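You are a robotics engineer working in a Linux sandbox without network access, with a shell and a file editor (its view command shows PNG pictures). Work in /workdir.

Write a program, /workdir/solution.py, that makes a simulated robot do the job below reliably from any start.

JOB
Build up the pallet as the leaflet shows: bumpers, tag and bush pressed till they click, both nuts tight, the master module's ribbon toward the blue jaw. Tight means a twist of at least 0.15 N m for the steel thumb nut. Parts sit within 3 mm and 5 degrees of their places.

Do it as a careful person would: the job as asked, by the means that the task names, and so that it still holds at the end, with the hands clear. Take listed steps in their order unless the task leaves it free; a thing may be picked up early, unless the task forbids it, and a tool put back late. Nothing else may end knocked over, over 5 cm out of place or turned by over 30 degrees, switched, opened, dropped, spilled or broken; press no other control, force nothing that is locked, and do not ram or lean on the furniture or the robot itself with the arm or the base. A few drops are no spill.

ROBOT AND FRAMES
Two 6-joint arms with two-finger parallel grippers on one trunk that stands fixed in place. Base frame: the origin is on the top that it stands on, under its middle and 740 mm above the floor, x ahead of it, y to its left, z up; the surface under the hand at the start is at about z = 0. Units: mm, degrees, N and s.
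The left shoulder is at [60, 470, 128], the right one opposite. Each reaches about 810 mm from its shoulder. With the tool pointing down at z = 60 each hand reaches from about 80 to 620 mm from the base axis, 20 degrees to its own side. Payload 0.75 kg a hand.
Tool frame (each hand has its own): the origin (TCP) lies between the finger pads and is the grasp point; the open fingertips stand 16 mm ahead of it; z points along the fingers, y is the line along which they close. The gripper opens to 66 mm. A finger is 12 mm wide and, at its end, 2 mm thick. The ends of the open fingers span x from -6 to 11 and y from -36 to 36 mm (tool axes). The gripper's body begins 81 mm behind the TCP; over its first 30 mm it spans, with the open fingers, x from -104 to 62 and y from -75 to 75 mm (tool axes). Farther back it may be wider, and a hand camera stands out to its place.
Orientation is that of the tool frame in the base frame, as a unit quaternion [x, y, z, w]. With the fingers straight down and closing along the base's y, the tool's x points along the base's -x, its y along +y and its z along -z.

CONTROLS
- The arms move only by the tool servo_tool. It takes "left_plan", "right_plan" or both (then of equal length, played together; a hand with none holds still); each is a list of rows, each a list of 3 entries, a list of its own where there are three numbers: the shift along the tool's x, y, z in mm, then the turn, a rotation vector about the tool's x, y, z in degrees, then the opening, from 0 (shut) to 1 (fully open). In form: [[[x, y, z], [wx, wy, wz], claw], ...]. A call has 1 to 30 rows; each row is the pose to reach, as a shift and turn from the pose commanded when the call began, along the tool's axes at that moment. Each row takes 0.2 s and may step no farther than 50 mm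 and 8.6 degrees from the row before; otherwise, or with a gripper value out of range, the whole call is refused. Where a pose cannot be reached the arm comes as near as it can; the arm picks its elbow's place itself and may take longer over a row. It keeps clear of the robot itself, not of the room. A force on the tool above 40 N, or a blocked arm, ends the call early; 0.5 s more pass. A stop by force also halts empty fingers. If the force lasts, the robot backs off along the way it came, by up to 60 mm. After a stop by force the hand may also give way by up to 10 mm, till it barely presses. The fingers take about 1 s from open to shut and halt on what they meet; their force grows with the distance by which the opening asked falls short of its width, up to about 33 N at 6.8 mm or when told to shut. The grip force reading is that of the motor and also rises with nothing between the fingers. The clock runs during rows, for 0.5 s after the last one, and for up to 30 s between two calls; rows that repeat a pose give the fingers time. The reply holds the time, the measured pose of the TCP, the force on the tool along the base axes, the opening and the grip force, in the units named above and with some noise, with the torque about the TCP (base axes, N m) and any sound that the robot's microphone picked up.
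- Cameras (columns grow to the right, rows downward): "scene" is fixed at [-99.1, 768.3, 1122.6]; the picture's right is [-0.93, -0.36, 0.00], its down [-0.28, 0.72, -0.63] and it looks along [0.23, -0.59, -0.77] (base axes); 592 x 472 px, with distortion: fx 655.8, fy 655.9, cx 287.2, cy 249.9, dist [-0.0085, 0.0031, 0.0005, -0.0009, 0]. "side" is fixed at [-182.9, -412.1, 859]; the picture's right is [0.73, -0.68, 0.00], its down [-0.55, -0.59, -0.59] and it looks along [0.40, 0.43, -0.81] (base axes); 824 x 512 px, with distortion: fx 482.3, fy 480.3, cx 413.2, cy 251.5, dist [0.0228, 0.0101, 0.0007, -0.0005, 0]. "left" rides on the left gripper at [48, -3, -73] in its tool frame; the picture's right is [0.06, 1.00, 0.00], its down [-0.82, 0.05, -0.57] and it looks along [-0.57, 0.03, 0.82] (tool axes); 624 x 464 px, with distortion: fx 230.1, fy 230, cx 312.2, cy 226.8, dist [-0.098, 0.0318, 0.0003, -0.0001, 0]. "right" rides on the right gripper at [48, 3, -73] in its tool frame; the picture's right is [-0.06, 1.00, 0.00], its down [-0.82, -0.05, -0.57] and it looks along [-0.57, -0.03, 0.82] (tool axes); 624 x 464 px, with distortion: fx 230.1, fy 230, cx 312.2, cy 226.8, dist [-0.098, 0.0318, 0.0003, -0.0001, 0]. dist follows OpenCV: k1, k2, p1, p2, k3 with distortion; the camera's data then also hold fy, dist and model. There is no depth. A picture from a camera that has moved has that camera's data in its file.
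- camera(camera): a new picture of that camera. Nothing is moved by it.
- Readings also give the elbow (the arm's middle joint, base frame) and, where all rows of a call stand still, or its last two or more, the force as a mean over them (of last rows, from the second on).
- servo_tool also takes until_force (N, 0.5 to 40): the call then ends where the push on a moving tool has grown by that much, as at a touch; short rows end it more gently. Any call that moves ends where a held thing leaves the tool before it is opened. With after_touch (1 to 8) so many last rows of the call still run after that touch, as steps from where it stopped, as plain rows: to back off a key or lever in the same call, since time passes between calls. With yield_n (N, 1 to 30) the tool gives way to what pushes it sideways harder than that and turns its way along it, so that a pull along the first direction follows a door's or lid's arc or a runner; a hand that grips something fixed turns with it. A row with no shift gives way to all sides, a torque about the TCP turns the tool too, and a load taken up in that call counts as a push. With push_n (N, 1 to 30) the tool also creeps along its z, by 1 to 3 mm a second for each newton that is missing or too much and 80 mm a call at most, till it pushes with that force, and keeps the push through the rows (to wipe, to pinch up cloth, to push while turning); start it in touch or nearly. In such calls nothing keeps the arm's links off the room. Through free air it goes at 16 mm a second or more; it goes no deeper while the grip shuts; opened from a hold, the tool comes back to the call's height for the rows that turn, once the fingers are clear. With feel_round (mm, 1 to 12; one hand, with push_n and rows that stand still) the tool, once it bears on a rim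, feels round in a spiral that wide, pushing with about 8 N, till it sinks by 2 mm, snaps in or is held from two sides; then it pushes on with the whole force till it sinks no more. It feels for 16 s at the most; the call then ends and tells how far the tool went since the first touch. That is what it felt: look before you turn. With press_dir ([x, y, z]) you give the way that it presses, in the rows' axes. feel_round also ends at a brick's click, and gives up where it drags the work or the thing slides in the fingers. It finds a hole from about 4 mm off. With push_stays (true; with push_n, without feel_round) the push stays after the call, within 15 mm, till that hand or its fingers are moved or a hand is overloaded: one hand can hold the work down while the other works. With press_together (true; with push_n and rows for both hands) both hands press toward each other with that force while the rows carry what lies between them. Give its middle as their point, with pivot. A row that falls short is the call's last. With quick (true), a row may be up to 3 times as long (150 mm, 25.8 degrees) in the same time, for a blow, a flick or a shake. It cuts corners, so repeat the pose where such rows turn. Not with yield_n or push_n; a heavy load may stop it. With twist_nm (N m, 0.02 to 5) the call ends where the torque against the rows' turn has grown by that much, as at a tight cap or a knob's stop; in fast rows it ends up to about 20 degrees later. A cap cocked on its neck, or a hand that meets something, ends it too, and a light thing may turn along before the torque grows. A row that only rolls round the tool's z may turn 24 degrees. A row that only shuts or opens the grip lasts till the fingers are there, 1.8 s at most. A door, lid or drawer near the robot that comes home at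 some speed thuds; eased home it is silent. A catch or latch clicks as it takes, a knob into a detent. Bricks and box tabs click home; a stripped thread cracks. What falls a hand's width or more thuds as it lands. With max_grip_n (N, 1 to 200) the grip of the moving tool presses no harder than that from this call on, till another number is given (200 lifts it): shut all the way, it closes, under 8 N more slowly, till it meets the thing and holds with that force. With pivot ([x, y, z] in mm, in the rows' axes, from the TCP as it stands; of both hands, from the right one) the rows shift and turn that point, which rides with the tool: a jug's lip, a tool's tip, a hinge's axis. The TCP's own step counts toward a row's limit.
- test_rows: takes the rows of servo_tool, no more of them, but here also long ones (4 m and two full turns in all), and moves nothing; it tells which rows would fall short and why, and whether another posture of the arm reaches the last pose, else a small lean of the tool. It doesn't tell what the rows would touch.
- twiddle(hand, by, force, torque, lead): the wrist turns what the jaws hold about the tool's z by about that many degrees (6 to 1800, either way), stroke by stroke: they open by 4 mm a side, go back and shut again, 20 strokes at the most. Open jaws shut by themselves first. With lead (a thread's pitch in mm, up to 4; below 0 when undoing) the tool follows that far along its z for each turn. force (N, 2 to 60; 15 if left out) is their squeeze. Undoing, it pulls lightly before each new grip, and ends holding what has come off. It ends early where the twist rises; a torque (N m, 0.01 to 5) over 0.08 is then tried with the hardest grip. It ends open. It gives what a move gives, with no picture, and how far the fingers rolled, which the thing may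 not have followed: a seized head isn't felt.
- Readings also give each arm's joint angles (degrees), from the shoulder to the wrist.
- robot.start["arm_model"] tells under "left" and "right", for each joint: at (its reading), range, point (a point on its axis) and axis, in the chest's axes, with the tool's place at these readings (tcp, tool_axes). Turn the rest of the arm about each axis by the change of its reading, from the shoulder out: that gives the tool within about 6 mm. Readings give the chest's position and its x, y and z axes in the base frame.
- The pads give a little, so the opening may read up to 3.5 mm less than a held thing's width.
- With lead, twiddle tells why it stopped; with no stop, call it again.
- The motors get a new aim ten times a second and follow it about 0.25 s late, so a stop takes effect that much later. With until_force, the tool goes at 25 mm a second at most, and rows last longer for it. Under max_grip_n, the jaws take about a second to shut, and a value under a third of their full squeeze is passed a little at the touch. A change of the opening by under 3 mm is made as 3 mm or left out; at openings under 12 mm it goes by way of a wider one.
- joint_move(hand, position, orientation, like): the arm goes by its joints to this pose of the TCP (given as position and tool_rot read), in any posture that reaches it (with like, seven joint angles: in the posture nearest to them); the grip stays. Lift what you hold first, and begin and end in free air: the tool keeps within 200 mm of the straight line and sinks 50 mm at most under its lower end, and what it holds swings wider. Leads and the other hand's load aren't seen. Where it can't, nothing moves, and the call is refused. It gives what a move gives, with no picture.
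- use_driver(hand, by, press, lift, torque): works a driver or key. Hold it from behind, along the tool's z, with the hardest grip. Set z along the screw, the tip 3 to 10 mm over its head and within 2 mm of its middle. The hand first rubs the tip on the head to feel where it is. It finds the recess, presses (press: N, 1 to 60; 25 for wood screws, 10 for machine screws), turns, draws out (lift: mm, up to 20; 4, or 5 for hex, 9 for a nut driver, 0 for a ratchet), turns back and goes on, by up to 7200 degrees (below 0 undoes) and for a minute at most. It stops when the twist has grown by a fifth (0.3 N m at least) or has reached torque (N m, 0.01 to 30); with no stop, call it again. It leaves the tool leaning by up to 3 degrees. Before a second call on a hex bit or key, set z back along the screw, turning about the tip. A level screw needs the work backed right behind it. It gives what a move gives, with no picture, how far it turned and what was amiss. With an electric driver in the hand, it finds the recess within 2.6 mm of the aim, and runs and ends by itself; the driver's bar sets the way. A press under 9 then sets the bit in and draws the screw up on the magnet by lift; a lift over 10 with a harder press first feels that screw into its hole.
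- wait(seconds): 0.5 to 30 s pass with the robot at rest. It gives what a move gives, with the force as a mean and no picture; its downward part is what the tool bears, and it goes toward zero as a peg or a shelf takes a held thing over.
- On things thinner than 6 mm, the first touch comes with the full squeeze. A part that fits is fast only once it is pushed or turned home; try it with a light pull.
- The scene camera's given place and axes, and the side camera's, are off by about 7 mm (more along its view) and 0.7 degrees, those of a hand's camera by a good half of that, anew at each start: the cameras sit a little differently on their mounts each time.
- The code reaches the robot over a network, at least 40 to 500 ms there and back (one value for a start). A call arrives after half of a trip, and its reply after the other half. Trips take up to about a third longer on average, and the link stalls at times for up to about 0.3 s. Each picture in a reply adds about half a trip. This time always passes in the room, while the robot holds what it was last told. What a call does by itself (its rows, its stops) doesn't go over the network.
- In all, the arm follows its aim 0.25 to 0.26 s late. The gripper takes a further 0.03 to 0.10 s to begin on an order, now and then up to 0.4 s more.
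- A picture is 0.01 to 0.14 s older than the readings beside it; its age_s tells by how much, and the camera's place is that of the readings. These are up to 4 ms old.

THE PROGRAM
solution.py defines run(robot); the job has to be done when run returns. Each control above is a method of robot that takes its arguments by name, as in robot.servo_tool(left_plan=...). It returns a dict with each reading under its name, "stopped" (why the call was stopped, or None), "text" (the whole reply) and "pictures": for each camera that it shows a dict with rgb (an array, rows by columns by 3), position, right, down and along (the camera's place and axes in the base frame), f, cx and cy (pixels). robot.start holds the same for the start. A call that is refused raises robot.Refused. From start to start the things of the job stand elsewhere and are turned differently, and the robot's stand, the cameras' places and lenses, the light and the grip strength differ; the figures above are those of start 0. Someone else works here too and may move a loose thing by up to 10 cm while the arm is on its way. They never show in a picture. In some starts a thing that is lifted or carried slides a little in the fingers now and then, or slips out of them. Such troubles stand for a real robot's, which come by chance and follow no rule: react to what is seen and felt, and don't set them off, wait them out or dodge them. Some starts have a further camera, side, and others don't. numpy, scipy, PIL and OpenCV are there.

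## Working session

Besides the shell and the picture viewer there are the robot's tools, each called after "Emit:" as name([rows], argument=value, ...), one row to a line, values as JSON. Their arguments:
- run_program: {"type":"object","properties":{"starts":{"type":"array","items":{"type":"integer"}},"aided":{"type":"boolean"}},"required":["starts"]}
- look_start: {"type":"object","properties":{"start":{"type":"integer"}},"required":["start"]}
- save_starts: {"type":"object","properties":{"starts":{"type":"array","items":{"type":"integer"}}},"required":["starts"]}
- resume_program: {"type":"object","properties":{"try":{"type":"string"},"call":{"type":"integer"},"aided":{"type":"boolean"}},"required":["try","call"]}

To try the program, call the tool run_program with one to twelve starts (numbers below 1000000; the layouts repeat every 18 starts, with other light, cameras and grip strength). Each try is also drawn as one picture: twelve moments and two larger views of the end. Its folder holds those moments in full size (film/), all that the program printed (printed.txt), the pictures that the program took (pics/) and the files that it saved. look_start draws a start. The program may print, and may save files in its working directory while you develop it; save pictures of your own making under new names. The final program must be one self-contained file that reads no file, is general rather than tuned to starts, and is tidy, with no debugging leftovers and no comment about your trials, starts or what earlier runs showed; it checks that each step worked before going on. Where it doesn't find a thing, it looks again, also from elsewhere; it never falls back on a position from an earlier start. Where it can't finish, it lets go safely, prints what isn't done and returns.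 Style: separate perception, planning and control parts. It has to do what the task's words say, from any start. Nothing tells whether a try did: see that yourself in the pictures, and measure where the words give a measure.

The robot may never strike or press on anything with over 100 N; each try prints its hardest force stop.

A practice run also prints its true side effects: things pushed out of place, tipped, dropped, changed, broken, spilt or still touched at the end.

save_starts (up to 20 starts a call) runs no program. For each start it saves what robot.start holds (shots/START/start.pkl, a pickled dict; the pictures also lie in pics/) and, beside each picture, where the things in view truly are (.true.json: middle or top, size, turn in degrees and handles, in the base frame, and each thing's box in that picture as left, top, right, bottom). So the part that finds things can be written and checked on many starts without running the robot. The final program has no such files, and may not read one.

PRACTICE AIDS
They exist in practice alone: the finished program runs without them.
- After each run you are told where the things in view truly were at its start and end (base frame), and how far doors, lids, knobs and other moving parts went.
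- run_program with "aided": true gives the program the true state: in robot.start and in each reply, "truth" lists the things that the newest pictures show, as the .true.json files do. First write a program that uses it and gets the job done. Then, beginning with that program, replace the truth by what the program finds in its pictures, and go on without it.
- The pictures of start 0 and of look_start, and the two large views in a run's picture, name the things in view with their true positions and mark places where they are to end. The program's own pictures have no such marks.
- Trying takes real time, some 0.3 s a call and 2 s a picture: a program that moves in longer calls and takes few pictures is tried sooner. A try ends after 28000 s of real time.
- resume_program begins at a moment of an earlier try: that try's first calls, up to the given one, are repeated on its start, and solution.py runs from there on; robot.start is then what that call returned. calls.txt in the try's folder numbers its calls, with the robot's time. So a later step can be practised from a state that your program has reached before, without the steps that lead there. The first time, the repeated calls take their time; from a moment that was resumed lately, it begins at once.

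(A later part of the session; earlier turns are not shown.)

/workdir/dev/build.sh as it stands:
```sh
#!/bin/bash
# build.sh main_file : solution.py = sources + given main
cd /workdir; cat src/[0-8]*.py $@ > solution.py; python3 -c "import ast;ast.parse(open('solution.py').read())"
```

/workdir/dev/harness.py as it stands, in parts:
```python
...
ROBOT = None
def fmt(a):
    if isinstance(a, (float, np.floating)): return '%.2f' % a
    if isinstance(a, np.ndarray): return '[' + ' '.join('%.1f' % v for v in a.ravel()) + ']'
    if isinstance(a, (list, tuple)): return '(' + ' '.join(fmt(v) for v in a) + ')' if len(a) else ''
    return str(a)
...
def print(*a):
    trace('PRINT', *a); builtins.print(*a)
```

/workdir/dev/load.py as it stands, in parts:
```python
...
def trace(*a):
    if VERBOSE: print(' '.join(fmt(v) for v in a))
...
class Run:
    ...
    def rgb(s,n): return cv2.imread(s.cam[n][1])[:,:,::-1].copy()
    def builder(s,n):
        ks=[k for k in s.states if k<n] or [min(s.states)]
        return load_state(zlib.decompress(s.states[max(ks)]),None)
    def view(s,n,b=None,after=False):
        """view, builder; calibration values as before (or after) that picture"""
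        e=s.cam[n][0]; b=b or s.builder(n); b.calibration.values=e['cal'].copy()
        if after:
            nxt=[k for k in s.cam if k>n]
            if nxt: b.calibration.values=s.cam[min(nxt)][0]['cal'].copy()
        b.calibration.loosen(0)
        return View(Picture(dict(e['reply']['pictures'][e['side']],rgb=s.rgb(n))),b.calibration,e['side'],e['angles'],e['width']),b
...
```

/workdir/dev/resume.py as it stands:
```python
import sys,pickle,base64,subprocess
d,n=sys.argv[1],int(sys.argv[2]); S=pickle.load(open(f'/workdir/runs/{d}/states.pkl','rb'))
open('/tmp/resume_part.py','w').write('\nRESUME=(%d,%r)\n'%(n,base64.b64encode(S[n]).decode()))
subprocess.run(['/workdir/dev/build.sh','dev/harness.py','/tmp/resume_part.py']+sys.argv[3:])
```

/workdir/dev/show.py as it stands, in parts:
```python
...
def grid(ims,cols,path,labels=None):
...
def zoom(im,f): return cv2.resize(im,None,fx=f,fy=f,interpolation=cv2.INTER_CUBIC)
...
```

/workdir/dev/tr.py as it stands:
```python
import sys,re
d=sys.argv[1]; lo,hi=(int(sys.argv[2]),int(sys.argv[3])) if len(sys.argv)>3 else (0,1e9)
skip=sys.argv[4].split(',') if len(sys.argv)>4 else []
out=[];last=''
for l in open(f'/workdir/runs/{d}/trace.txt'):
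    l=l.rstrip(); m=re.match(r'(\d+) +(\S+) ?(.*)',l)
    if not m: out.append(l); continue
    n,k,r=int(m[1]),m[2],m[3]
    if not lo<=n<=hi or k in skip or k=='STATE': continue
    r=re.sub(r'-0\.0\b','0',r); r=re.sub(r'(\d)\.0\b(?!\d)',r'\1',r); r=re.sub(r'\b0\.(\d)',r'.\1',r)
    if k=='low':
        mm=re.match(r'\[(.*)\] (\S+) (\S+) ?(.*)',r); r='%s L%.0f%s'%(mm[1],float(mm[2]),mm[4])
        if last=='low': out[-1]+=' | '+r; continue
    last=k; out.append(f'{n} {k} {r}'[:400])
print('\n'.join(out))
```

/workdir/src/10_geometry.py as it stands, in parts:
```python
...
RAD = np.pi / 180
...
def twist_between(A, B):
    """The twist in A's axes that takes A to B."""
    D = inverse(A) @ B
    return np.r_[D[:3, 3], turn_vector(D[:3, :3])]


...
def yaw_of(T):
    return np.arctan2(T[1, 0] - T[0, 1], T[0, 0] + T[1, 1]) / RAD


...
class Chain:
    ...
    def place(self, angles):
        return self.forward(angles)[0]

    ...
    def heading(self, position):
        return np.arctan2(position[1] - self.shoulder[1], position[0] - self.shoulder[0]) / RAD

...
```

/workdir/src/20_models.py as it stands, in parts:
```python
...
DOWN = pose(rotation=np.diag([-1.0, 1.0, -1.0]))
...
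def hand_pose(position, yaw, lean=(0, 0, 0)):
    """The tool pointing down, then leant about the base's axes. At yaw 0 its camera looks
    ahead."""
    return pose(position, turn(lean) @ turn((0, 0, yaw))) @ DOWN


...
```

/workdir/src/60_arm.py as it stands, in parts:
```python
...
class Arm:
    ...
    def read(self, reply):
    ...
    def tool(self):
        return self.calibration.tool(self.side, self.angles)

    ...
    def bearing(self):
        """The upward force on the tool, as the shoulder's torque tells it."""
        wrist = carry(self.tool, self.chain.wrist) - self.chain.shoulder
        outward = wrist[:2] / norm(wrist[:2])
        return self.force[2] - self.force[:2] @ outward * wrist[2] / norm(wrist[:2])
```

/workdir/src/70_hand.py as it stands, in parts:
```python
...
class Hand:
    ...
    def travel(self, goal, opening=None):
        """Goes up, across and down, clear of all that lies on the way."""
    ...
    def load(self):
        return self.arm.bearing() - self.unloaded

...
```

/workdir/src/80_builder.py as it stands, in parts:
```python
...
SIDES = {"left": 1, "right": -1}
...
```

Emit:
run_program(starts=[4,6,7,8,9,10], aided=true)

```text
start 4: the program ran to its end; ended at 1236 s after 743 calls; force stops 0; side effects: none; picture: runs/022_start4/film.png
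truly, at the start (base frame, mm): switch target middle [256.0, -320.0, 10.0], turned 8.0 degrees; spacer pillar middle [211.0, 241.0, 14.0], turned -102.0 degrees; spacer pillar middle [280.0, -483.0, 14.0], turned -82.0 degrees; nest plate middle [258.0, 159.0, 13.0], turned -102.0 degrees; nest insert middle [324.0, -325.0, 11.0], turned -82.0 degrees; jaw block middle [334.0, -394.0, 15.0], turned -82.0 degrees; master module middle [344.0, -460.0, 18.0], turned 98.0 degrees; lens sleeve middle [184.0, 114.0, 16.0], turned -102.0 degrees; corner bumper middle [148.0, 255.0, 11.0], turned -102.0 degrees; corner bumper middle [215.0, -492.0, 11.0], turned -82.0 degrees; corner bumper middle [135.0, 198.0, 11.0], turned -102.0 degrees; corner bumper middle [207.0, -435.0, 11.0], turned -82.0 degrees; steel thumb nut middle [198.0, 183.0, 12.0], turned -102.0 degrees; steel thumb nut middle [271.0, -424.0, 12.0], turned -82.0 degrees; data tag middle [122.0, 138.0, 11.0], turned -102.0 degrees; sleeve bush middle [198.0, -374.0, 11.0], turned -82.0 degrees
truly, at the end (base frame, mm): switch target middle [214.0, -126.0, 20.0], turned 90.0 degrees; spacer pillar middle [272.0, -42.0, 24.0], turned -101.0 degrees; spacer pillar middle [272.0, -159.0, 24.0], turned -80.0 degrees; nest plate middle [272.0, -100.0, 42.0], turned -90.0 degrees; nest insert middle [271.0, -88.0, 49.0], turned -90.0 degrees; jaw block middle [272.0, -120.0, 52.0], turned -90.0 degrees; master module middle [271.0, -89.0, 66.0], turned -90.0 degrees; lens sleeve middle [329.0, -100.0, 29.0], turned -116.0 degrees; corner bumper middle [206.0, -35.0, 21.0], turned -118.0 degrees; corner bumper middle [338.0, -167.0, 21.0], turned -111.0 degrees; corner bumper middle [338.0, -35.0, 21.0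], turned -103.0 degrees; corner bumper middle [206.0, -167.0, 21.0], turned 113.0 degrees; steel thumb nut middle [272.0, -43.0, 49.0], turned -126.0 degrees; steel thumb nut middle [272.0, -159.0, 49.0], turned -103.0 degrees; data tag middle [214.0, -75.0, 21.0], turned -102.0 degrees; sleeve bush middle [330.0, -101.0, 21.0], turned -111.0 degrees
The pallet is built up.

start 6: the program ran to its end; ended at 157 s after 93 calls; force stops 0; side effects: none; picture: runs/022_start6/film.png
truly, at the start (base frame, mm): switch target middle [244.0, -126.0, 10.0], turned 25.0 degrees; spacer pillar middle [267.0, 459.0, 14.0], turned -90.0 degrees; spacer pillar middle [313.0, -276.0, 14.0], turned -65.0 degrees; nest plate middle [331.0, 390.0, 13.0], turned -90.0 degrees; nest insert middle [311.0, -112.0, 11.0], turned -65.0 degrees; jaw block middle [340.0, -176.0, 15.0], turned -65.0 degrees; master module middle [368.0, -237.0, 18.0], turned 115.0 degrees; lens sleeve middle [268.0, 329.0, 16.0], turned -90.0 degrees; corner bumper middle [202.0, 459.0, 11.0], turned -90.0 degrees; corner bumper middle [254.0, -303.0, 11.0], turned -65.0 degrees; corner bumper middle [203.0, 401.0, 11.0], turned -90.0 degrees; corner bumper middle [230.0, -251.0, 11.0], turned -65.0 degrees; steel thumb nut middle [268.0, 399.0, 12.0], turned -90.0 degrees; steel thumb nut middle [288.0, -222.0, 12.0], turned -65.0 degrees; data tag middle [203.0, 339.0, 11.0], turned -90.0 degrees; sleeve bush middle [204.0, -194.0, 11.0], turned -65.0 degrees
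truly, at the end (base frame, mm): switch target middle [244.0, -126.0, 10.0], turned 25.0 degrees; spacer pillar middle [267.0, 459.0, 14.0], turned -90.0 degrees; spacer pillar middle [313.0, -276.0, 14.0], turned -65.0 degrees; nest plate middle [331.0, 390.0, 13.0], turned -90.0 degrees; nest insert middle [311.0, -112.0, 11.0], turned -65.0 degrees; jaw block middle [340.0, -176.0, 15.0], turned -65.0 degrees; master module middle [368.0, -237.0, 18.0], turned 115.0 degrees; lens sleeve middle [268.0, 329.0, 16.0], turned -90.0 degrees; corner bumper middle [202.0, 459.0, 11.0], turned -90.0 degrees; corner bumper middle [254.0, -303.0, 11.0], turned -65.0 degrees; corner bumper middle [203.0, 401.0, 11.0], turned -90.0 degrees; corner bumper middle [230.0, -251.0, 11.0], turned -65.0 degrees; steel thumb nut middle [268.0, 399.0, 12.0], turned -90.0 degrees; steel thumb nut middle [288.0, -222.0, 12.0], turned -65.0 degrees; data tag middle [203.0, 339.0, 11.0], turned -90.0 degrees; sleeve bush middle [204.0, -194.0, 11.0], turned -65.0 degrees
Trying again: the arm was stopped: None
Trying again: the arm was stopped: None
Trying again: the arm was stopped: None
Trying again: the arm was stopped: None
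Trying again: the arm was stopped: None
Trying again: the arm was stopped: None
Trying again: the arm was stopped: None
Trying again: the arm was stopped: None
Trying again: the arm was stopped: None
Trying again: the arm was stopped: None
Trying again: the arm was stopped: None
Trying again: the arm was stopped: None
Trying again: the arm was stopped: None
Trying again: the arm was stopped: None
Trying again: the arm was stopped: None
Trying again: the arm was stopped: None
Trying again: the arm was stopped: None
Trying again: the arm was stopped: None
Giving up: too many setbacks
Not done: corner bumper at (-66, -66), corner bumper at (-66, 66), corner bumper at (66, -66), corner bumper at (66, 66), switch target at (26, -58), data tag at (-26, -58), sleeve bush at (0, 58), spacer pillar at (-58, 0), spacer pillar at (58, 0), nest plate at (0, 0), steel thumb nut at (-58, 0), steel thumb nut at (58, 0), nest insert at (-11.75, 0), jaw block at (19.25, 0), master module at (-11.75, 0), lens sleeve at (0, 58)

start 7: the program ran to its end; ended at 1235 s after 794 calls; force stops 0; side effects: none; picture: runs/022_start7/film.png
truly, at the start (base frame, mm): switch target middle [243.0, -143.0, 10.0], turned -3.0 degrees; spacer pillar middle [311.0, 384.0, 14.0], turned -90.0 degrees; spacer pillar middle [235.0, -308.0, 14.0], turned -93.0 degrees; nest plate middle [374.0, 314.0, 13.0], turned -90.0 degrees; nest insert middle [309.0, -161.0, 11.0], turned -93.0 degrees; jaw block middle [306.0, -231.0, 15.0], turned -93.0 degrees; master module middle [303.0, -298.0, 18.0], turned 87.0 degrees; lens sleeve middle [311.0, 254.0, 16.0], turned -90.0 degrees; corner bumper middle [246.0, 384.0, 11.0], turned -90.0 degrees; corner bumper middle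 [170.0, -304.0, 11.0], turned -93.0 degrees; corner bumper middle [246.0, 326.0, 11.0], turned -90.0 degrees; corner bumper middle [173.0, -246.0, 11.0], turned -93.0 degrees; steel thumb nut middle [311.0, 324.0, 12.0], turned -90.0 degrees; steel thumb nut middle [238.0, -248.0, 12.0], turned -93.0 degrees; data tag middle [246.0, 264.0, 11.0], turned -90.0 degrees; sleeve bush middle [176.0, -184.0, 11.0], turned -93.0 degrees
truly, at the end (base frame, mm): switch target middle [213.0, 29.0, 20.0], turned -89.0 degrees; spacer pillar middle [270.0, 113.0, 24.0], turned -90.0 degrees; spacer pillar middle [271.0, -3.0, 24.0], turned -91.0 degrees; nest plate middle [270.0, 56.0, 42.0], turned -89.0 degrees; nest insert middle [271.0, 67.0, 49.0], turned -89.0 degrees; jaw block middle [271.0, 37.0, 52.0], turned -89.0 degrees; master module middle [271.0, 67.0, 66.0], turned -89.0 degrees; lens sleeve middle [311.0, 254.0, 16.0], turned -90.0 degrees; corner bumper middle [336.0, 122.0, 21.0], turned -89.0 degrees; corner bumper middle [337.0, -10.0, 21.0], turned -92.0 degrees; corner bumper middle [204.0, 121.0, 21.0], turned -120.0 degrees; corner bumper middle [205.0, -11.0, 21.0], turned -77.0 degrees; steel thumb nut middle [270.0, 113.0, 49.0], turned -133.0 degrees; steel thumb nut middle [271.0, -3.0, 49.0], turned -119.0 degrees; data tag middle [212.0, 81.0, 21.0], turned -105.0 degrees; sleeve bush middle [328.0, 56.0, 21.0], turned -75.0 degrees
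Trying again: the sleeve bush isn't where it was seen
Trying again: the master module at (-11.75, 0) doesn't sit in its place
Giving up: no master module is to be seen
Not done: master module at (-11.75, 0), lens sleeve at (0, 58)

start 8: the program ran to its end; ended at 1155 s after 758 calls; force stops 1, the hardest at 44 N; side effects: none; picture: runs/022_start8/film.png
truly, at the start (base frame, mm): switch target middle [195.0, -124.0, 10.0], turned 23.0 degrees; spacer pillar middle [268.0, 474.0, 14.0], turned -91.0 degrees; spacer pillar middle [260.0, -275.0, 14.0], turned -67.0 degrees; nest plate middle [330.0, 403.0, 13.0], turned -91.0 degrees; nest insert middle [262.0, -111.0, 11.0], turned -67.0 degrees; jaw block middle [290.0, -175.0, 15.0], turned -67.0 degrees; master module middle [316.0, -237.0, 18.0], turned 113.0 degrees; lens sleeve middle [266.0, 344.0, 16.0], turned -91.0 degrees; corner bumper middle [203.0, 475.0, 11.0], turned -91.0 degrees; corner bumper middle [200.0, -301.0, 11.0], turned -67.0 degrees; corner bumper middle [202.0, 417.0, 11.0], turned -91.0 degrees; corner bumper middle [177.0, -248.0, 11.0], turned -67.0 degrees; steel thumb nut middle [267.0, 414.0, 12.0], turned -91.0 degrees; steel thumb nut middle [236.0, -220.0, 12.0], turned -67.0 degrees; data tag middle [201.0, 355.0, 11.0], turned -91.0 degrees; sleeve bush middle [153.0, -191.0, 11.0], turned -67.0 degrees
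truly, at the end (base frame, mm): switch target middle [213.0, 77.0, 20.0], turned 90.0 degrees; spacer pillar middle [272.0, 160.0, 24.0], turned -91.0 degrees; spacer pillar middle [272.0, 45.0, 24.0], turned -66.0 degrees; nest plate middle [272.0, 102.0, 42.0], turned -90.0 degrees; nest insert middle [272.0, 114.0, 49.0], turned -90.0 degrees; jaw block middle [272.0, 83.0, 52.0], turned -90.0 degrees; master module middle [271.0, 114.0, 66.0], turned -90.0 degrees; lens sleeve middle [330.0, 103.0, 29.0], turned -105.0 degrees; corner bumper middle [205.0, 169.0, 21.0], turned 59.0 degrees; corner bumper middle [206.0, 37.0, 21.0], turned -23.0 degrees; corner bumper middle [337.0, 169.0, 21.0], turned -16.0 degrees; corner bumper middle [338.0, 37.0, 21.0], turned -65.0 degrees; steel thumb nut middle [271.0, 161.0, 49.0], turned -114.0 degrees; steel thumb nut middle [272.0, 45.0, 49.0], turned -108.0 degrees; data tag middle [214.0, 129.0, 21.0], turned -152.0 degrees; sleeve bush middle [330.0, 103.0, 21.0], turned -51.0 degrees
The pallet is built up.

start 9: the program ran to its end; ended at 1097 s after 690 calls; force stops 0; side effects: none; picture: runs/022_start9/film.png
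truly, at the start (base frame, mm): switch target middle [279.0, -217.0, 10.0], turned 2.0 degrees; spacer pillar middle [298.0, 333.0, 14.0], turned -110.0 degrees; spacer pillar middle [285.0, -382.0, 14.0], turned -88.0 degrees; nest plate middle [333.0, 246.0, 13.0], turned -110.0 degrees; nest insert middle [347.0, -229.0, 11.0], turned -88.0 degrees; jaw block middle [349.0, -299.0, 15.0], turned -88.0 degrees; master module middle [351.0, -366.0, 18.0], turned 92.0 degrees; lens sleeve middle [253.0, 211.0, 16.0], turned -110.0 degrees; corner bumper middle [236.0, 355.0, 11.0], turned -110.0 degrees; corner bumper middle [220.0, -384.0, 11.0], turned -88.0 degrees; corner bumper middle [217.0, 301.0, 11.0], turned -110.0 degrees; corner bumper middle [218.0, -326.0, 11.0], turned -88.0 degrees; steel thumb nut middle [277.0, 277.0, 12.0], turned -110.0 degrees; steel thumb nut middle [283.0, -322.0, 12.0], turned -88.0 degrees; data tag middle [195.0, 243.0, 11.0], turned -110.0 degrees; sleeve bush middle [216.0, -264.0, 11.0], turned -88.0 degrees
truly, at the end (base frame, mm): switch target middle [213.0, -26.0, 20.0], turned 91.0 degrees; spacer pillar middle [270.0, 59.0, 24.0], turned -108.0 degrees; spacer pillar middle [272.0, -57.0, 24.0], turned -87.0 degrees; nest plate middle [271.0, 1.0, 42.0], turned -89.0 degrees; nest insert middle [271.0, 14.0, 49.0], turned -89.0 degrees; jaw block middle [271.0, -17.0, 52.0], turned -90.0 degrees; master module middle [271.0, 14.0, 66.0], turned -89.0 degrees; lens sleeve middle [329.0, 1.0, 29.0], turned -108.0 degrees; corner bumper middle [336.0, 68.0, 21.0], turned -109.0 degrees; corner bumper middle [338.0, -64.0, 21.0], turned -86.0 degrees; corner bumper middle [204.0, 66.0, 21.0], turned -135.0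 degrees; corner bumper middle [206.0, -66.0, 21.0], turned -42.0 degrees; steel thumb nut middle [270.0, 59.0, 49.0], turned -133.0 degrees; steel thumb nut middle [272.0, -57.0, 49.0], turned -112.0 degrees; data tag middle [212.0, 26.0, 21.0], turned -108.0 degrees; sleeve bush middle [329.0, 2.0, 21.0], turned -85.0 degrees
The pallet is built up.

start 10: the program ran to its end; ended at 1136 s after 803 calls; force stops 3, the hardest at 49 N; side effects: none; picture: runs/022_start10/film.png
truly, at the start (base frame, mm): switch target middle [271.0, -140.0, 10.0], turned -11.0 degrees; spacer pillar middle [278.0, 423.0, 14.0], turned -97.0 degrees; spacer pillar middle [238.0, -302.0, 14.0], turned -101.0 degrees; nest plate middle [332.0, 346.0, 13.0], turned -97.0 degrees; nest insert middle [333.0, -168.0, 11.0], turned -101.0 degrees; jaw block middle [320.0, -237.0, 15.0], turned -101.0 degrees; master module middle [306.0, -302.0, 18.0], turned 79.0 degrees; lens sleeve middle [262.0, 294.0, 16.0], turned -97.0 degrees; corner bumper middle [214.0, 431.0, 11.0], turned -97.0 degrees; corner bumper middle [174.0, -289.0, 11.0], turned -101.0 degrees; corner bumper middle [207.0, 373.0, 11.0], turned -97.0 degrees; corner bumper middle [186.0, -232.0, 11.0], turned -101.0 degrees; steel thumb nut middle [271.0, 363.0, 12.0], turned -97.0 degrees; steel thumb nut middle [250.0, -243.0, 12.0], turned -101.0 degrees; data tag middle [199.0, 312.0, 11.0], turned -97.0 degrees; sleeve bush middle [198.0, -171.0, 11.0], turned -101.0 degrees
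truly, at the end (base frame, mm): switch target middle [164.0, 30.0, 20.0], turned -91.0 degrees; spacer pillar middle [221.0, -3.0, 24.0], turned -99.0 degrees; spacer pillar middle [224.0, 112.0, 24.0], turned -118.0 degrees; nest plate middle [223.0, 54.0, 42.0], turned -91.0 degrees; nest insert middle [224.0, 67.0, 49.0], turned -92.0 degrees; jaw block middle [223.0, 35.0, 52.0], turned -91.0 degrees; master module middle [224.0, 67.0, 66.0], turned -92.0 degrees; lens sleeve middle [281.0, 53.0, 29.0], turned -100.0 degrees; corner bumper middle [290.0, 119.0, 21.0], turned -38.0 degrees; corner bumper middle [287.0, -13.0, 21.0], turned -106.0 degrees; corner bumper middle [158.0, 122.0, 21.0], turned -37.0 degrees; corner bumper middle [155.0, -10.0, 21.0], turned -103.0 degrees; steel thumb nut middle [224.0, 113.0, 49.0], turned -130.0 degrees; steel thumb nut middle [221.0, -3.0, 49.0], turned -125.0 degrees; data tag middle [165.0, 82.0, 21.0], turned -141.0 degrees; sleeve bush middle [281.0, 53.0, 21.0], turned -105.0 degrees
Trying again: the data tag at (-26, -58) doesn't click
The pallet is built up.
```

```bash
cd /workdir; python3 dev/tr.py 022_start6 30 52 found | cut -c1-400; echo; grep -h "REPLY" runs/022_start{4,7,8,9,10}/trace.txt | cut -c1-220 | grep -v "twist" | head -20; echo; python3 dev/tr.py 022_start7 690 745 centre,found,again | cut -c1-330
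```

```text
31 calibrated right 4 [.8 .5 0 -4.3 -.6 -.9 .1 .4 -1.1 2.3 -.4 -.4 0 .2] [281.4 95.6 -90.2]
37 loose ((mb nut [292.6 -228.4 -1.3] .90) (insert [316 -118.8 2] .89) (pillar [317.4 -283.1 2.3] .81) (bumper [258.3 -310.2 2.5] .76) ( block [345.4 -182 1.2] .74) (module [372.1 -243.4 3.6] .45) (bumper [236 -256.3 2.6] .82) (e bush [210 -199.2 2] .81) (target [249.9 -132.8 1.5] .89) (bumper [210.8 458.3 4.9] .87) (pillar [276.1 458.7 3.1] .83) ( plate [338.8 388.5 5.4] .79) (sleeve [276.6 327.3
37 ===== left corner bumper at (66, -66) [210.4 400.3 3.5] 9.54
40 again corner bumper .75 67 [1.3 -2.2 1.1 .2 -.5 0]
41 REPLY servo_tool {'left hand out of reach, approached as far as the arm can': "row 3 (row 3: the arm would meet the robot's body; short by 14 mm and 0 degrees)"}
41 PRINT Trying again: the arm was stopped: None
41 ===== left corner bumper at (66, -66) [211.7 398.1 4.6] 9.31
43 again corner bumper .81 69 [.1 -.1 .4 -.2 -.7 0]
44 REPLY servo_tool {'left hand out of reach, approached as far as the arm can': "row 2 (row 2: the arm would meet the robot's body; short by 4 mm and 0 degrees)"}
44 PRINT Trying again: the arm was stopped: None
44 ===== left corner bumper at (66, -66) [211.8 398 5] 8.72
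46 again corner bumper .71 69 [0 -.2 -.7 0 .2 0]
47 REPLY servo_tool {'left hand out of reach, approached as far as the arm can': "row 2 (row 2: the arm would meet the robot's body; short by 3 mm and 0 degrees)"}
47 PRINT Trying again: the arm was stopped: None
47 ===== left corner bumper at (66, -66) [211.9 397.8 4.3] 9.71
49 again corner bumper .79 69 [-.1 .2 .2 -.2 -.1 0]
50 REPLY servo_tool {'left hand out of reach, approached as far as the arm can': "row 2 (row 2: the arm would meet the robot's body; short by 3 mm and 0 degrees)"}
50 PRINT Trying again: the arm was stopped: None
50 ===== left corner bumper at (66, -66) [211.8 398 4.4] 8.91
52 again corner bumper .80 70 [0 -.2 -.2 .3 .1 0]

155 REPLY servo_tool {'left hand out of reach, approached as far as the arm can': "row 1 (row 1: the arm can't take that pose from this posture; short by 0.0 mm and 3.0 degrees)"}
488 REPLY servo_tool {'stopped': 'stopped in row 21 (right hand): the torque grew by the amount asked; the commanded pose is now the measured one', 'stopped in row 21 (right hand)': 'the torque grew by the amount asked; 
582 REPLY servo_tool {'stopped': 'stopped in row 18 (right hand): the torque grew by the amount asked; the commanded pose is now the measured one', 'stopped in row 18 (right hand)': 'the torque grew by the amount asked; 
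477 REPLY servo_tool {'stopped': 'stopped in row 18 (left hand): the torque grew by the amount asked; the commanded pose is now the measured one', 'stopped in row 18 (left hand)': 'the torque grew by the amount asked; th
577 REPLY servo_tool {'stopped': 'stopped in row 22 (left hand): the torque grew by the amount asked; the commanded pose is now the measured one', 'stopped in row 22 (left hand)': 'the torque grew by the amount asked; th
146 REPLY servo_tool {'heard': 'pop'}
156 REPLY servo_tool {'stopped': 'stopped in row 5 (left hand): the force on the tool passed its limit at 44 N (the readings are from after the stop); the commanded pose is now the measured one', 'stops so far': '1, the 
157 REPLY servo_tool {'stops so far': '1, the hardest at 44 N'}
159 REPLY servo_tool {'stops so far': '1, the hardest at 44 N'}
160 REPLY servo_tool {'stops so far': '1, the hardest at 44 N'}
161 REPLY servo_tool {'stops so far': '1, the hardest at 44 N'}
162 REPLY servo_tool {'stops so far': '1, the hardest at 44 N'}
164 REPLY servo_tool {'stops so far': '1, the hardest at 44 N'}
166 REPLY servo_tool {'stops so far': '1, the hardest at 44 N'}
167 REPLY servo_tool {'stops so far': '1, the hardest at 44 N'}
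168 REPLY servo_tool {'stops so far': '1, the hardest at 44 N'}
169 REPLY servo_tool {'stops so far': '1, the hardest at 44 N'}
170 REPLY servo_tool {'stops so far': '1, the hardest at 44 N'}
171 REPLY servo_tool {'stops so far': '1, the hardest at 44 N'}
172 REPLY servo_tool {'stops so far': '1, the hardest at 44 N'}

693 held (.55 .55) 189 [-1.1 .3 -.1 .4 .5 0]
694 low 1.1 -.1 24.4 .1 L0 | -.3 -.2 22.4 .1 L-1 | -.5 -.9 18.2 -.4 L-1 | 0 -.2 15.6 -.2 L-1 | .3 1 15 0 L3 | .4 1.3 14.8 0 L7
703 ===== left master module at (-11.75, 0) [158.4 -46.7 -.2] 12.13
711 low -.5 -.7 2.8 -.2 L0 | -.9 1.4 -1.9 -.3 L-1
713 closed 20.70 [-.6 1.7 2.4 -.2 0 0]
717 held (.51 .49) 177 [-.6 .2 1.4 -.4 .2 0]
717 host .92 50 [-.3 .1 -.1 0 0 .2]
720 still .51 .51
720 host .65 58 [-.3 .1 -.1 0 0 .2]
720 low .4 2.1 7.3 .4 L-0 | -1.3 1.2 4.4 0 L-0 | -.8 1.2 3.9 -.1 L0 | -.1 -.2 1.7 -.1 L2 | .2 -.5 1.7 -.1 L4 | .4 -.5 1.7 -.1 L6 | .8 -.3 1.5 0 L11 | .9 -.4 1.5 .1 L8 | .9 -.4 7.2 .1 L8 | .9 -.4 7.2 .1 L7
728 seated module [.9 -.4 1.2]
732 host .96 69 [-.2 .2 0 0 0 .2]
732 at seat ((.48 106 [.4 -1.9 .3 -1 -1.4 -3.5]) (.47 140 [1.5 -4.2 6 -11.1 -14 -6.2]))
732 TRUTH [4.5 -1] (52.00 79.00) 0 -89.00
732 PRINT Trying again: the master module at (-11.75, 0) doesn't sit in its place
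```

```bash
cd /workdir; grep -h "twists\|stroke True" runs/022_start{4,7,8,9,10}/trace.txt | cut -c1-150; grep -h "seated" runs/022_start{4,7,8,9,10}/trace.txt | awk '{$1="";print}' | sort | awk '{k=$2; if($3!~/^\[/){k=$2 $3; $3=""}; $1="";$2=""; a[k]=a[k] $0} END{for(k in a)print k, a[k]}'
```

```text
488 stroke True 234.68 0.00 24.30 -0.19 [0.1 0.1 -0.4]
500 twists [24.0 29.0 32.0 37.0]
500 stroke True 10.01 0.34 24.30 -0.22 [-0.4 0.4 1.9]
582 stroke True 200.70 0.00 24.30 -0.10 [-0.5 0.1 -1.1]
599 twists [14.0 19.0 24.0 31.0 25.0 30.0 25.0 18.0 12.0 15.0 10.0]
599 stroke True 32.10 0.30 24.30 -0.19 [-1.7 -0.6 0.6]
477 stroke True 202.98 0.00 24.10 -0.11 [0.1 -0.6 -0.6]
488 twists [18.0 16.0 28.0 30.0 33.0]
488 stroke True 13.39 0.32 24.40 -0.15 [-0.2 0.2 0.1]
577 stroke True 247.30 0.00 24.10 -0.24 [0.3 0.4 -0.5]
594 twists [7.0 16.0 22.0 28.0 25.0 26.0 29.0 34.0]
594 stroke True 22.19 0.32 24.10 -0.30 [-0.5 -1.1 4.4]
454 stroke True 215.03 0.00 24.10 -0.08 [0.1 -0.2 -0.2]
469 twists [12.0 12.0 19.0 12.0 19.0 26.0 26.0 25.0 37.0]
469 stroke True 25.16 0.32 24.10 -0.15 [0.3 1.7 -1.0]
556 stroke True 277.61 0.00 24.10 -0.25 [-0.1 0.2 -1.3]
567 twists [14.0 26.0 28.0 32.0 41.0]
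567 stroke True 13.12 0.36 24.10 -0.29 [-1.4 0.9 -0.0]
463 stroke True 230.14 0.00 24.80 -0.21 [-2.1 -0.2 0.9]
481 twists [10.0 13.0 13.0 22.0 24.0 18.0 26.0 29.0 31.0 32.0 35.0]
481 stroke True 31.19 0.33 24.40 -0.30 [2.8 1.2 1.4]
559 stroke True 190.25 0.00 24.80 -0.07 [-0.2 -0.1 -1.4]
571 twists [13.0 20.0 24.0 27.0 25.0 33.0]
571 stroke True 16.81 0.30 24.80 -0.12 [-0.2 0.7 -0.5]
545 stroke True 224.10 0.00 24.80 -0.19 [-3.4 0.9 -2.7]
562 twists [12.0 13.0 20.0 22.0 23.0 24.0 22.0 34.0]
562 stroke True 22.41 0.29 24.10 -0.26 [-1.0 -1.9 2.8]
637 stroke True 179.27 0.00 24.80 -0.08 [-0.1 -0.1 -1.1]
654 twists [22.0 22.0 27.0 31.0 28.0 27.0 19.0 21.0 7.0 16.0 38.0]
654 stroke True 31.77 0.34 24.10 -0.16 [-0.2 0.2 0.8]
target   [-0.0 -0.5 0.2]  [-0.4 0.2 -0.2]  [0.2 0.7 -0.1]  [0.6 0.2 -0.2]  [0.6 0.4 -0.1]
insert   [-0.1 0.4 -0.3]  [-0.2 0.4 -0.2]  [-0.3 0.2 -0.3]  [0.2 0.2 -0.3]  [0.5 -0.4 -0.4]
ebush    [0.3 0.3 1.4]   [0.6 -0.2 0.9]   [0.6 -0.3 -0.9]   [0.6 0.2 0.4]   [0.8 0.3 0.3]
pillar   [-0.0 -0.0 0.8]  [-0.0 -0.1 -0.0]  [-0.2 0.1 0.2]  [-0.3 0.0 -0.6]  [-0.3 0.2 -0.1]  [0.1 0.2 -0.3]  [0.2 -0.2 -0.4]  [0.4 0.2 0.0]  [0.4 0.3 -0.0]  [0.6 0.4 0.5]
tatag    [-0.0 -0.5 0.5]   [-0.1 0.1 0.0]   [0.0 -0.3 0.0]   [0.1 -0.2 0.5]   [0.1 -0.6 1.2]
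block   [0.0 0.4 -0.4]  [0.2 0.4 -0.8]  [0.3 0.2 -0.3]  [0.3 0.9 -0.7]  [0.4 -1.1 -0.6]
plate   [-0.0 0.2 -0.2]  [-0.1 -0.4 -0.1]  [-0.1 0.4 -0.3]  [0.1 -0.7 -0.1]  [0.3 -0.5 -0.1]
module   [-0.1 -0.4 0.2]  [-0.2 -0.3 1.0]  [-0.2 0.6 0.7]  [0.8 -0.0 0.9]  [0.9 -0.4 1.2]
bumper   [-0.1 -0.1 -0.7]  [-0.1 -0.4 -0.2]  [-0.1 -0.5 0.1]  [-0.2 -0.3 0.1]  [-0.2 0.0 -0.1]  [-0.3 -0.1 -0.3]  [-0.3 -0.2 -0.8]  [-0.3 -0.6 -0.7]  [0.0 -0.4 -0.6]  [0.0 -0.5 -0.1]  [0.0 0.1 0.4]  [0.1 -0.2 -0.6]  [0.1 0.8 0.8]  [0.2 -0.1 -0.0]  [0.2 0.2 -0.3]  [0.2 0.5 -0.1]  [0.4 -0.5 0.2]  [0.4 0.6 0.7]  [0.4 0.8 0.8]  [0.5 -0.0 0.3]
mbnut    [-0.0 -0.1 0.8]   [-0.1 0.1 -0.5]   [-0.2 0.2 -2.8]   [-0.3 0.6 -0.4]   [-0.5 -1.0 -1.9]   [-0.6 -0.2 -0.8]   [-0.6 0.3 -1.2]   [0.0 0.4 -0.1]   [0.1 -1.1 -1.2]   [0.3 -0.1 -1.0]
sleeve   [-0.1 0.3 -1.2]  [0.3 -0.2 -0.9]  [0.5 -0.5 0.1]  [0.7 -0.0 1.6]
```

```bash
cd /workdir; grep -h "nut -\|nut [0-9]" runs/020_start3/trace.txt runs/021_start2/trace.txt | sed 's/lag.*\] //' | cut -c1-120; python3 dev/tr.py 022_start8 128 165 centre,found,again,REPLY | cut -c1-420;  grep -n "passed its limit" runs/022_start10/trace.txt | cut -c1-120
```

```text
618 stroke False 63.21 -0.10 24.80 [0.7 0.5 -1.5] nut -113 plate -89 rel -24 z 42.0
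629   load 0 -159.99 tq 0.15 nut -116 plate -89 rel -27 z 42.0
633   load 0 -154.70 tq 0.24 nut -121 plate -89 rel -32 z 42.0
637   load 0 -148.79 tq 0.33 nut -126 plate -89 rel -37 z 42.0
641   load 0 -143.18 tq 0.38 nut -132 plate -89 rel -43 z 42.0
647 nut -132 plate -89 rel -43 z 42.0
654   load 6 -159.18 tq 0.08 nut -132 plate -89 rel -43 z 42.0
658   load 6 -153.40 tq 0.16 nut -132 plate -89 rel -43 z 42.0
662   load 6 -148.01 tq 0.32 nut -133 plate -90 rel -43 z 42.0
666   load 6 -142.09 tq 0.33 nut -134 plate -90 rel -44 z 42.0
672 nut -134 plate -90 rel -44 z 42.0
681   load 12 -159.60 tq 0.20 nut -134 plate -90 rel -44 z 42.0
685   load 12 -153.26 tq 0.17 nut -134 plate -90 rel -44 z 42.0
689   load 12 -147.80 tq 0.21 nut -135 plate -90 rel -45 z 42.0
693   load 12 -142.00 tq 0.33 nut -136 plate -90 rel -46 z 42.0
699 nut -136 plate -90 rel -46 z 42.0
460 stroke False 79.65 -0.13 24.80 [0.1 -0.5 1.6] nut -97 plate -90 rel -7 z 42.0
471   load 0 -160.20 tq 0.20 nut -97 plate -90 rel -7 z 42.0
475   load 0 -153.88 tq 0.06 nut -97 plate -90 rel -7 z 42.0
479   load 0 -148.38 tq 0.18 nut -97 plate -90 rel -7 z 42.0
483   load 0 -143.09 tq 0.35 nut -99 plate -90 rel -9 z 42.0
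489 nut -99 plate -90 rel -9 z 42.0
497   load 6 -158.72 tq 0.15 nut -100 plate -90 rel -10 z 42.0
501   load 6 -152.59 tq 0.03 nut -100 plate -90 rel -10 z 42.0
505   load 6 -147.04 tq 0.19 nut -100 plate -90 rel -10 z 42.0
509   load 6 -141.40 tq 0.30 nut -101 plate -90 rel -11 z 42.0
515 nut -101 plate -90 rel -11 z 42.0
525   load 12 -158.23 tq 0.12 nut -101 plate -90 rel -11 z 42.0
529   load 12 -151.73 tq 0.01 nut -102 plate -90 rel -12 z 42.0
533   load 12 -146.49 tq 0.18 nut -102 plate -90 rel -12 z 42.0
537   load 12 -140.90 tq 0.28 nut -102 plate -90 rel -12 z 42.0
543 nut -102 plate -90 rel -12 z 42.0
128 low 1.1 -.3 3.2 0 L0 | -.1 -.2 .7 0 L-1 | .1 .3 -.7 0 L0
131 closed 22.80 [-.4 .2 1.3 -.1 0 0]
135 held (.73 .72) 91 [-.3 .1 2.5 .2 -1.6 0]
138 still .71 .73
138 low .6 .7 7.8 -.1 L0 | -.9 -.5 5.3 -.3 L-0 | -1.2 -.2 2.7 -.3 L0 | .4 .1 1 -.1 L3 | .2 0 -1.4 .1 L1 | .2 0 9.6 .1 L1 | .1 -.3 7 0 L7 | -.3 -.1 5.7 .1 L18(snap)
144 seated bumper [-.3 -.1 -.3]
148 at seat ((.86 91 [.1 .1 1.7 .4 .4 0]) (.87 90 [.2 .2 2 .4 .4 0]))
148 TRUTH [-1.5 -1] (15.00 29.00) 0 59.00
148 ===== left finish corner bumper at (-66, -66)
151 low 1 .2 14.6 -.1 L0 | .1 .2 11.7 -.2 L1 | 0 -.4 10 -.2 L1 | .2 -.7 9.5 .3 L12 | 0 -.8 9.3 .3 L11
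156 pushed [-.4 -.3 .6] 7.03 snap
158 at seat ((.85 83 [.2 .2 .5 .6 -.5 0]) (.86 83 [.2 .3 .7 .7 -.4 0]))
158 TRUTH [-1.8 -1] (14.00 28.00) 0 59.00
158 ===== right switch target at (26, -58) [194.3 -123 2.5] 26.91
39:71 REPLY servo_tool {'stopped': 'stopped in row 4 (left hand): the force on the tool passed its limit at 49 N (the re
284:222 REPLY servo_tool {'stopped': 'stopped in row 4 (left hand): the force on the tool passed its limit at 49 N (the 
301:231 REPLY servo_tool {'stopped': 'stopped in row 5 (left hand): the force on the tool passed its limit at 43 N (the 
```

```bash
cd /workdir; cat > dev/calls.py <<'E'
exec(open('/workdir/dev/load.py').read())
R=Run(sys.argv[1]); lo,hi=int(sys.argv[2]),int(sys.argv[3]); b=R.builder(lo); z0=None
cams=[k for k in R.cam if k<=lo]; b.calibration.values=R.cam[max(cams)][0]['cal'].copy()
for e in R.log:
    if lo<=e['n']<=hi and e['call']=='servo_tool':
        side='left' if 'left_plan' in e['args'] else 'right'; arm=b.hands[side].arm; arm.read(e['reply']); rows=e['args'][side+'_plan']
        if z0 is None: z0=arm.tool[:3,3].copy()
        print(e['n'],len(rows),fmt(np.array(rows[-1][0])),'%.2f'%rows[-1][2],{k:v for k,v in e['args'].items() if 'plan' not in k} or '','at',fmt(arm.tool[:3,3]-z0),'bear %.0f'%arm.bearing(),'F',fmt(arm.force),'w',arm.width,e['reply'].get('heard') or '',(e['reply']['stopped'] or '')[:30])
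E
python3 dev/calls.py 022_start8 138 157; python3 dev/tr.py 022_start10 55 73 centre,found,again,REPLY | cut -c1-420;  python3 dev/tr.py 022_start10 195 235 centre,found,again,REPLY | cut -c1-420; grep -h "'pop'" runs/022*/trace.txt | cut -c1-80
```

```text
139 1 [-1.2 2.3 2.6] 0.00  at [0.0 0.0 0.0] bear 2 F [1.3 -0.1 2.4] w 22.8  
140 1 [1.1 -1.8 2.4] 0.00  at [-0.2 0.3 -2.5] bear 2 F [-0.6 -0.7 2.6] w 22.8  
141 1 [1.0 -0.9 2.5] 0.00  at [1.3 0.5 -4.3] bear 5 F [-1.5 -1.5 5.4] w 22.8  
142 1 [-1.8 2.3 1.7] 0.00  at [1.2 0.4 -6.6] bear 3 F [0.8 0.0 3.3] w 22.8  
143 1 [-0.1 -0.1 4.0] 0.00  at [1.0 0.2 -9.2] bear 9 F [-0.4 1.0 8.9] w 22.8  
144 1 [-0.1 -0.5 4.0] 0.00  at [0.7 0.4 -10.6] bear 21 F [-0.4 5.9 18.8] w 22.8 snap 
145 1 [-0.2 0.4 -6.8] 0.00  at [0.7 0.4 -10.5] bear 4 F [1.7 0.4 3.9] w 22.8  
146 1 [0.0 0.0 0.0] 0.53  at [1.6 2.0 -10.4] bear 8 F [3.2 0.5 8.0] w 34.3 pop 
147 5 [3.2 4.0 -43.7] 0.53  at [-1.0 0.4 20.7] bear -5 F [0.4 0.0 -4.9] w 34.7  
149 3 [1.2 -2.7 6.4] 0.29  at [1.3 0.2 25.1] bear 3 F [-3.6 5.1 0.0] w 18.7  
151 6 [-1.9 -3.3 19.9] 0.29  at [2.4 0.6 9.5] bear 2 F [-0.4 -1.5 2.5] w 18.7  
152 1 [-1.5 1.8 2.6] 0.29  at [1.5 0.6 6.6] bear 3 F [1.0 -0.1 3.5] w 18.7  
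153 1 [0.2 0.1 2.5] 0.29  at [1.4 -0.0 4.8] bear 3 F [0.8 -0.5 3.1] w 18.7  
154 1 [-0.1 -0.5 2.5] 0.29  at [1.6 -0.3 4.3] bear 14 F [0.5 -0.4 13.8] w 18.7  
155 1 [-0.6 -0.4 -1.0] 0.29  at [1.4 -0.4 4.1] bear 13 F [1.8 -2.1 14.3] w 18.7  
156 6 [0.0 0.0 0.0] 0.29 {'push_n': 30} at [1.0 0.1 3.4] bear 7 F [-0.6 1.4 6.5] w 19.0 snap stopped in row 5 (left hand): 
157 5 [1.1 3.5 -35.6] 0.53  at [0.8 0.3 29.7] bear -6 F [-0.4 -0.8 -5.5] w 35.0  
55 low -.1 .3 2.3 0 L-1 | 0 .1 -1.7 -.1 L-1 | 0 .1 9.3 -.1 L-1 | -.4 -.5 7.1 0 L2 | 0 -.6 6.4 0 L15 | -.3 -.2 5.2 0 L15(snap)
59 seated bumper [-.3 -.2 -.8]
63 at seat ((.90 85 [.1 0 1.3 .3 -.2 0]) (.91 85 [.2 0 1.6 .2 -.2 0]))
63 TRUTH [-1.9 -5] (15.00 29.00) 0 -36.00
63 ===== left finish corner bumper at (-66, -66)
66 low .6 .3 13 .3 L0 | -.6 .3 10.4 0 L1 | -.7 .4 9.5 -.1 L4 | -.4 0 9.4 .3 L12 | -.4 0 9.4 0 L11
71 pushed [-.5 .5 .4] 4.81 snap
73 at seat ((.92 58 [.1 .1 0 .5 -.2 0]) (.92 58 [.2 .2 .2 .5 -.4 0]))
73 TRUTH [-2 -4.7] (14.00 28.00) 0 -36.00
73 ===== right corner bumper at (66, 66) [177.3 -284.7 2.1] 11.14
197 held (.83 .83) 174 [-.2 .1 2.5 0 .2 0]
200 still .79 .83
200 low -.5 .1 7.3 -.3 L0 | .3 .1 4.6 -.3 L-0 | 0 -.5 2.2 -.1 L-0 | .3 -.4 1.3 0 L8 | .2 -.4 1.3 .2 L5 | .2 -.4 1.3 .2 L7 | .2 -.4 1.3 .2 L7 | .2 -.4 7.2 .2 L7 | .2 -.4 7.2 .1 L13 | .2 -.5 7.2 .1 L21 | .1 -.6 7.2 -.2 L19
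209 seated ta tag [.1 -.6 1.2]
214 at seat ((.85 128 [0 .4 1.7 .6 -.5 0]) (.86 130 [.1 .7 2.3 1.2 -.6 0]))
214 TRUTH [-3.5 -3.9] (15.00 28.00) 0 -143.00
214 ===== left finish data tag at (-26, -58)
217 low -.3 2.6 13.7 .1 L0 | -1 2.7 9.4 .1 L1 | -.5 .3 9.2 -.2 L6 | -.2 .1 9.1 -.2 L8 | -.1 -.1 8.9 .3 L9
222 pushed [.5 -1.1 .2] 7.10 None
223 PRINT Trying again: the data tag at (-26, -58) doesn't click
223 ===== left finish data tag at (-26, -58)
226 low -1.3 -1.1 13.1 -.2 L0 | .1 0 10.6 .2 L1 | .1 .1 9.6 .2 L5 | .2 -.1 9.5 .3 L9 | .3 .1 9.3 -.3 L12
231 pushed [-.1 .8 .2] 6.24 snap
233 at seat ((.86 124 [0 .1 .8 .3 -.2 0]) (.86 124 [.1 .3 1.1 .6 -.3 0]))
233 TRUTH [-3.6 -3.5] (14.00 27.00) 0 -140.00
233 ===== right sleeve bush at (0, 58) [201.4 -166.1 1.8] 17.86
61 REPLY servo_tool {'heard': 'pop'}
146 REPLY servo_tool {'heard': 'pop'}
60 REPLY servo_tool {'heard': 'pop'}
```

```bash
cd /workdir; cat > dev/exp23.py <<'E'
def experiment(b):
    for side in ('left','right'):
        hand=b.hand(side); arm=hand.arm; ch=arm.chain; sg=SIDES[side]
        hand.travel(hand_pose((300,400*sg,150),ch.heading((300,400*sg))))
        O=ch.place(arm.aim)
        for hd in (20,-10,-40,-70):
          for r in (120,145,170,195,220,250):
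            p=ch.shoulder[:2]+r*np.array([np.cos(hd*sg*RAD),np.sin(hd*sg*RAD)]); out=''
            for z in (22,):
              for roll in range(-150,151,30):
                rows=[]
                for q,ro,zz in ((p,0,150),(p,roll/2,150),(p,roll,150),(p,roll,z)):
                    t=twist_between(O,hand_pose((*q,zz),hd*sg+ro)); rows.append([t[:3].tolist(),t[3:].tolist(),0.6])
                rep=ROBOT.r.test_rows(**{side+'_plan':rows}); tx=rep['text']
                out+= '.' if 'short' not in tx or 'no row' in tx else ('B' if 'row 4' in tx and 'row 3' not in tx else 'x')
                if (hd,r,roll) in ((20,120,0),(20,250,0)): trace(tx[:400])
            trace(side,hd,r,out)
        break
E
python3 dev/resume.py 022_start6 37 dev/exp23.py; python3 - <<'E'
exec(open('/workdir/dev/load.py').read())
R=Run('022_start6'); v,b=R.view(40); print(v.tool[:3,3],yaw_of(v.tool@DOWN),b.hands['left'].arm.chain.heading(v.tool[:3,3]),v.angles)
E
```

```text
[210.47 396.72  84.65] -120.12312327604532 -25.951857423695014 [ 26.06 -31.35 147.77  -1.15  65.24 -96.39]
```

Emit:
resume_program(try="022_start6", call=37, aided=true)

```text
start 6: the program ran to its end; ended at 119 s after 267 calls; force stops 0; side effects: none; picture: runs/023_start6/film.png
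truly, at the start (base frame, mm): switch target middle [244.0, -126.0, 10.0], turned 25.0 degrees; spacer pillar middle [267.0, 459.0, 14.0], turned -90.0 degrees; spacer pillar middle [313.0, -276.0, 14.0], turned -65.0 degrees; nest plate middle [331.0, 390.0, 13.0], turned -90.0 degrees; nest insert middle [311.0, -112.0, 11.0], turned -65.0 degrees; jaw block middle [340.0, -176.0, 15.0], turned -65.0 degrees; master module middle [368.0, -237.0, 18.0], turned 115.0 degrees; lens sleeve middle [268.0, 329.0, 16.0], turned -90.0 degrees; corner bumper middle [202.0, 459.0, 11.0], turned -90.0 degrees; corner bumper middle [254.0, -303.0, 11.0], turned -65.0 degrees; corner bumper middle [203.0, 401.0, 11.0], turned -90.0 degrees; corner bumper middle [230.0, -251.0, 11.0], turned -65.0 degrees; steel thumb nut middle [268.0, 399.0, 12.0], turned -90.0 degrees; steel thumb nut middle [288.0, -222.0, 12.0], turned -65.0 degrees; data tag middle [203.0, 339.0, 11.0], turned -90.0 degrees; sleeve bush middle [204.0, -194.0, 11.0], turned -65.0 degrees
truly, at the end (base frame, mm): switch target middle [244.0, -126.0, 10.0], turned 25.0 degrees; spacer pillar middle [267.0, 459.0, 14.0], turned -90.0 degrees; spacer pillar middle [313.0, -276.0, 14.0], turned -65.0 degrees; nest plate middle [331.0, 390.0, 13.0], turned -90.0 degrees; nest insert middle [311.0, -112.0, 11.0], turned -65.0 degrees; jaw block middle [340.0, -176.0, 15.0], turned -65.0 degrees; master module middle [368.0, -237.0, 18.0], turned 115.0 degrees; lens sleeve middle [268.0, 329.0, 16.0], turned -90.0 degrees; corner bumper middle [202.0, 459.0, 11.0], turned -90.0 degrees; corner bumper middle [254.0, -303.0, 11.0], turned -65.0 degrees; corner bumper middle [203.0, 401.0, 11.0], turned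 -90.0 degrees; corner bumper middle [230.0, -251.0, 11.0], turned -65.0 degrees; steel thumb nut middle [268.0, 399.0, 12.0], turned -90.0 degrees; steel thumb nut middle [288.0, -222.0, 12.0], turned -65.0 degrees; data tag middle [203.0, 339.0, 11.0], turned -90.0 degrees; sleeve bush middle [204.0, -194.0, 11.0], turned -65.0 degrees
done 0
```

```bash
cd /workdir; cat runs/023*/trace.txt | cut -c1-420
```

```text
39 left hand would fall short: row 4 (row 4: the arm would meet the robot's body; short by 85.0 mm and 0.0 degrees; no clear posture reaches the last pose from here; it does with the tool turned by [-27.0, 13.0, -1.0] degrees about the base axes)
39 left 20 120 BBBBBBBBBBx
39 left 20 145 BBBBB.BBBBx
39 left 20 170 .BBB...BBBx
39 left 20 195 ..........x
39 left 20 220 ..........x
39 every row is in reach
39 left 20 250 ..........x
39 left -10 120 BBBBBBBBBBB
39 left -10 145 BBBBB.BBBBB
39 left -10 170 .B.B...B.B.
39 left -10 195 ...........
39 left -10 220 ...........
39 left -10 250 ...........
39 left -40 120 BBBBBBBBBBB
39 left -40 145 BBBBB.BBBBB
39 left -40 170 .BBB...BBB.
39 left -40 195 ...........
39 left -40 220 ...........
39 left -40 250 ...........
39 left -70 120 xBBBBBBBBBB
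39 left -70 145 xBBBB.BBBBB
39 left -70 170 x..........
39 left -70 195 x..........
39 left -70 220 x..........
39 left -70 250 x..........
40 PRINT done 0
```

```bash
cd /workdir; grep -l "155 REPLY servo_tool {'left hand out" runs/022*/trace.txt; cat > /tmp/v6.py <<'E'
exec(open('/workdir/dev/load.py').read())
ims=[];lab=[]
for d in ('022_start7','022_start4','022_start8','022_start9'):
    R=Run(d); n=[n for n,l in R.lines if 'seated module' in l][0]
    n2=min(k for k in R.cam if k>n); n1=max(k for k in R.cam if k<n); n0=[k for k in R.cam if k<n1][-2]
    for k in (n0,n1,n2):
        y=(40 if k!=n1 else 120); ims.append(zoom(R.rgb(k)[y:y+150,235:385].copy(),2.4)); lab.append(d[-1]+':%d'%k)
ims=[ims[i+3*j] for i in range(3) for j in range(4)];lab=[lab[i+3*j] for i in range(3) for j in range(4)]
grid(ims,4,'/tmp/a.png',lab)
E
python3 /tmp/v6.py
```

```text
runs/022_start4/trace.txt
```

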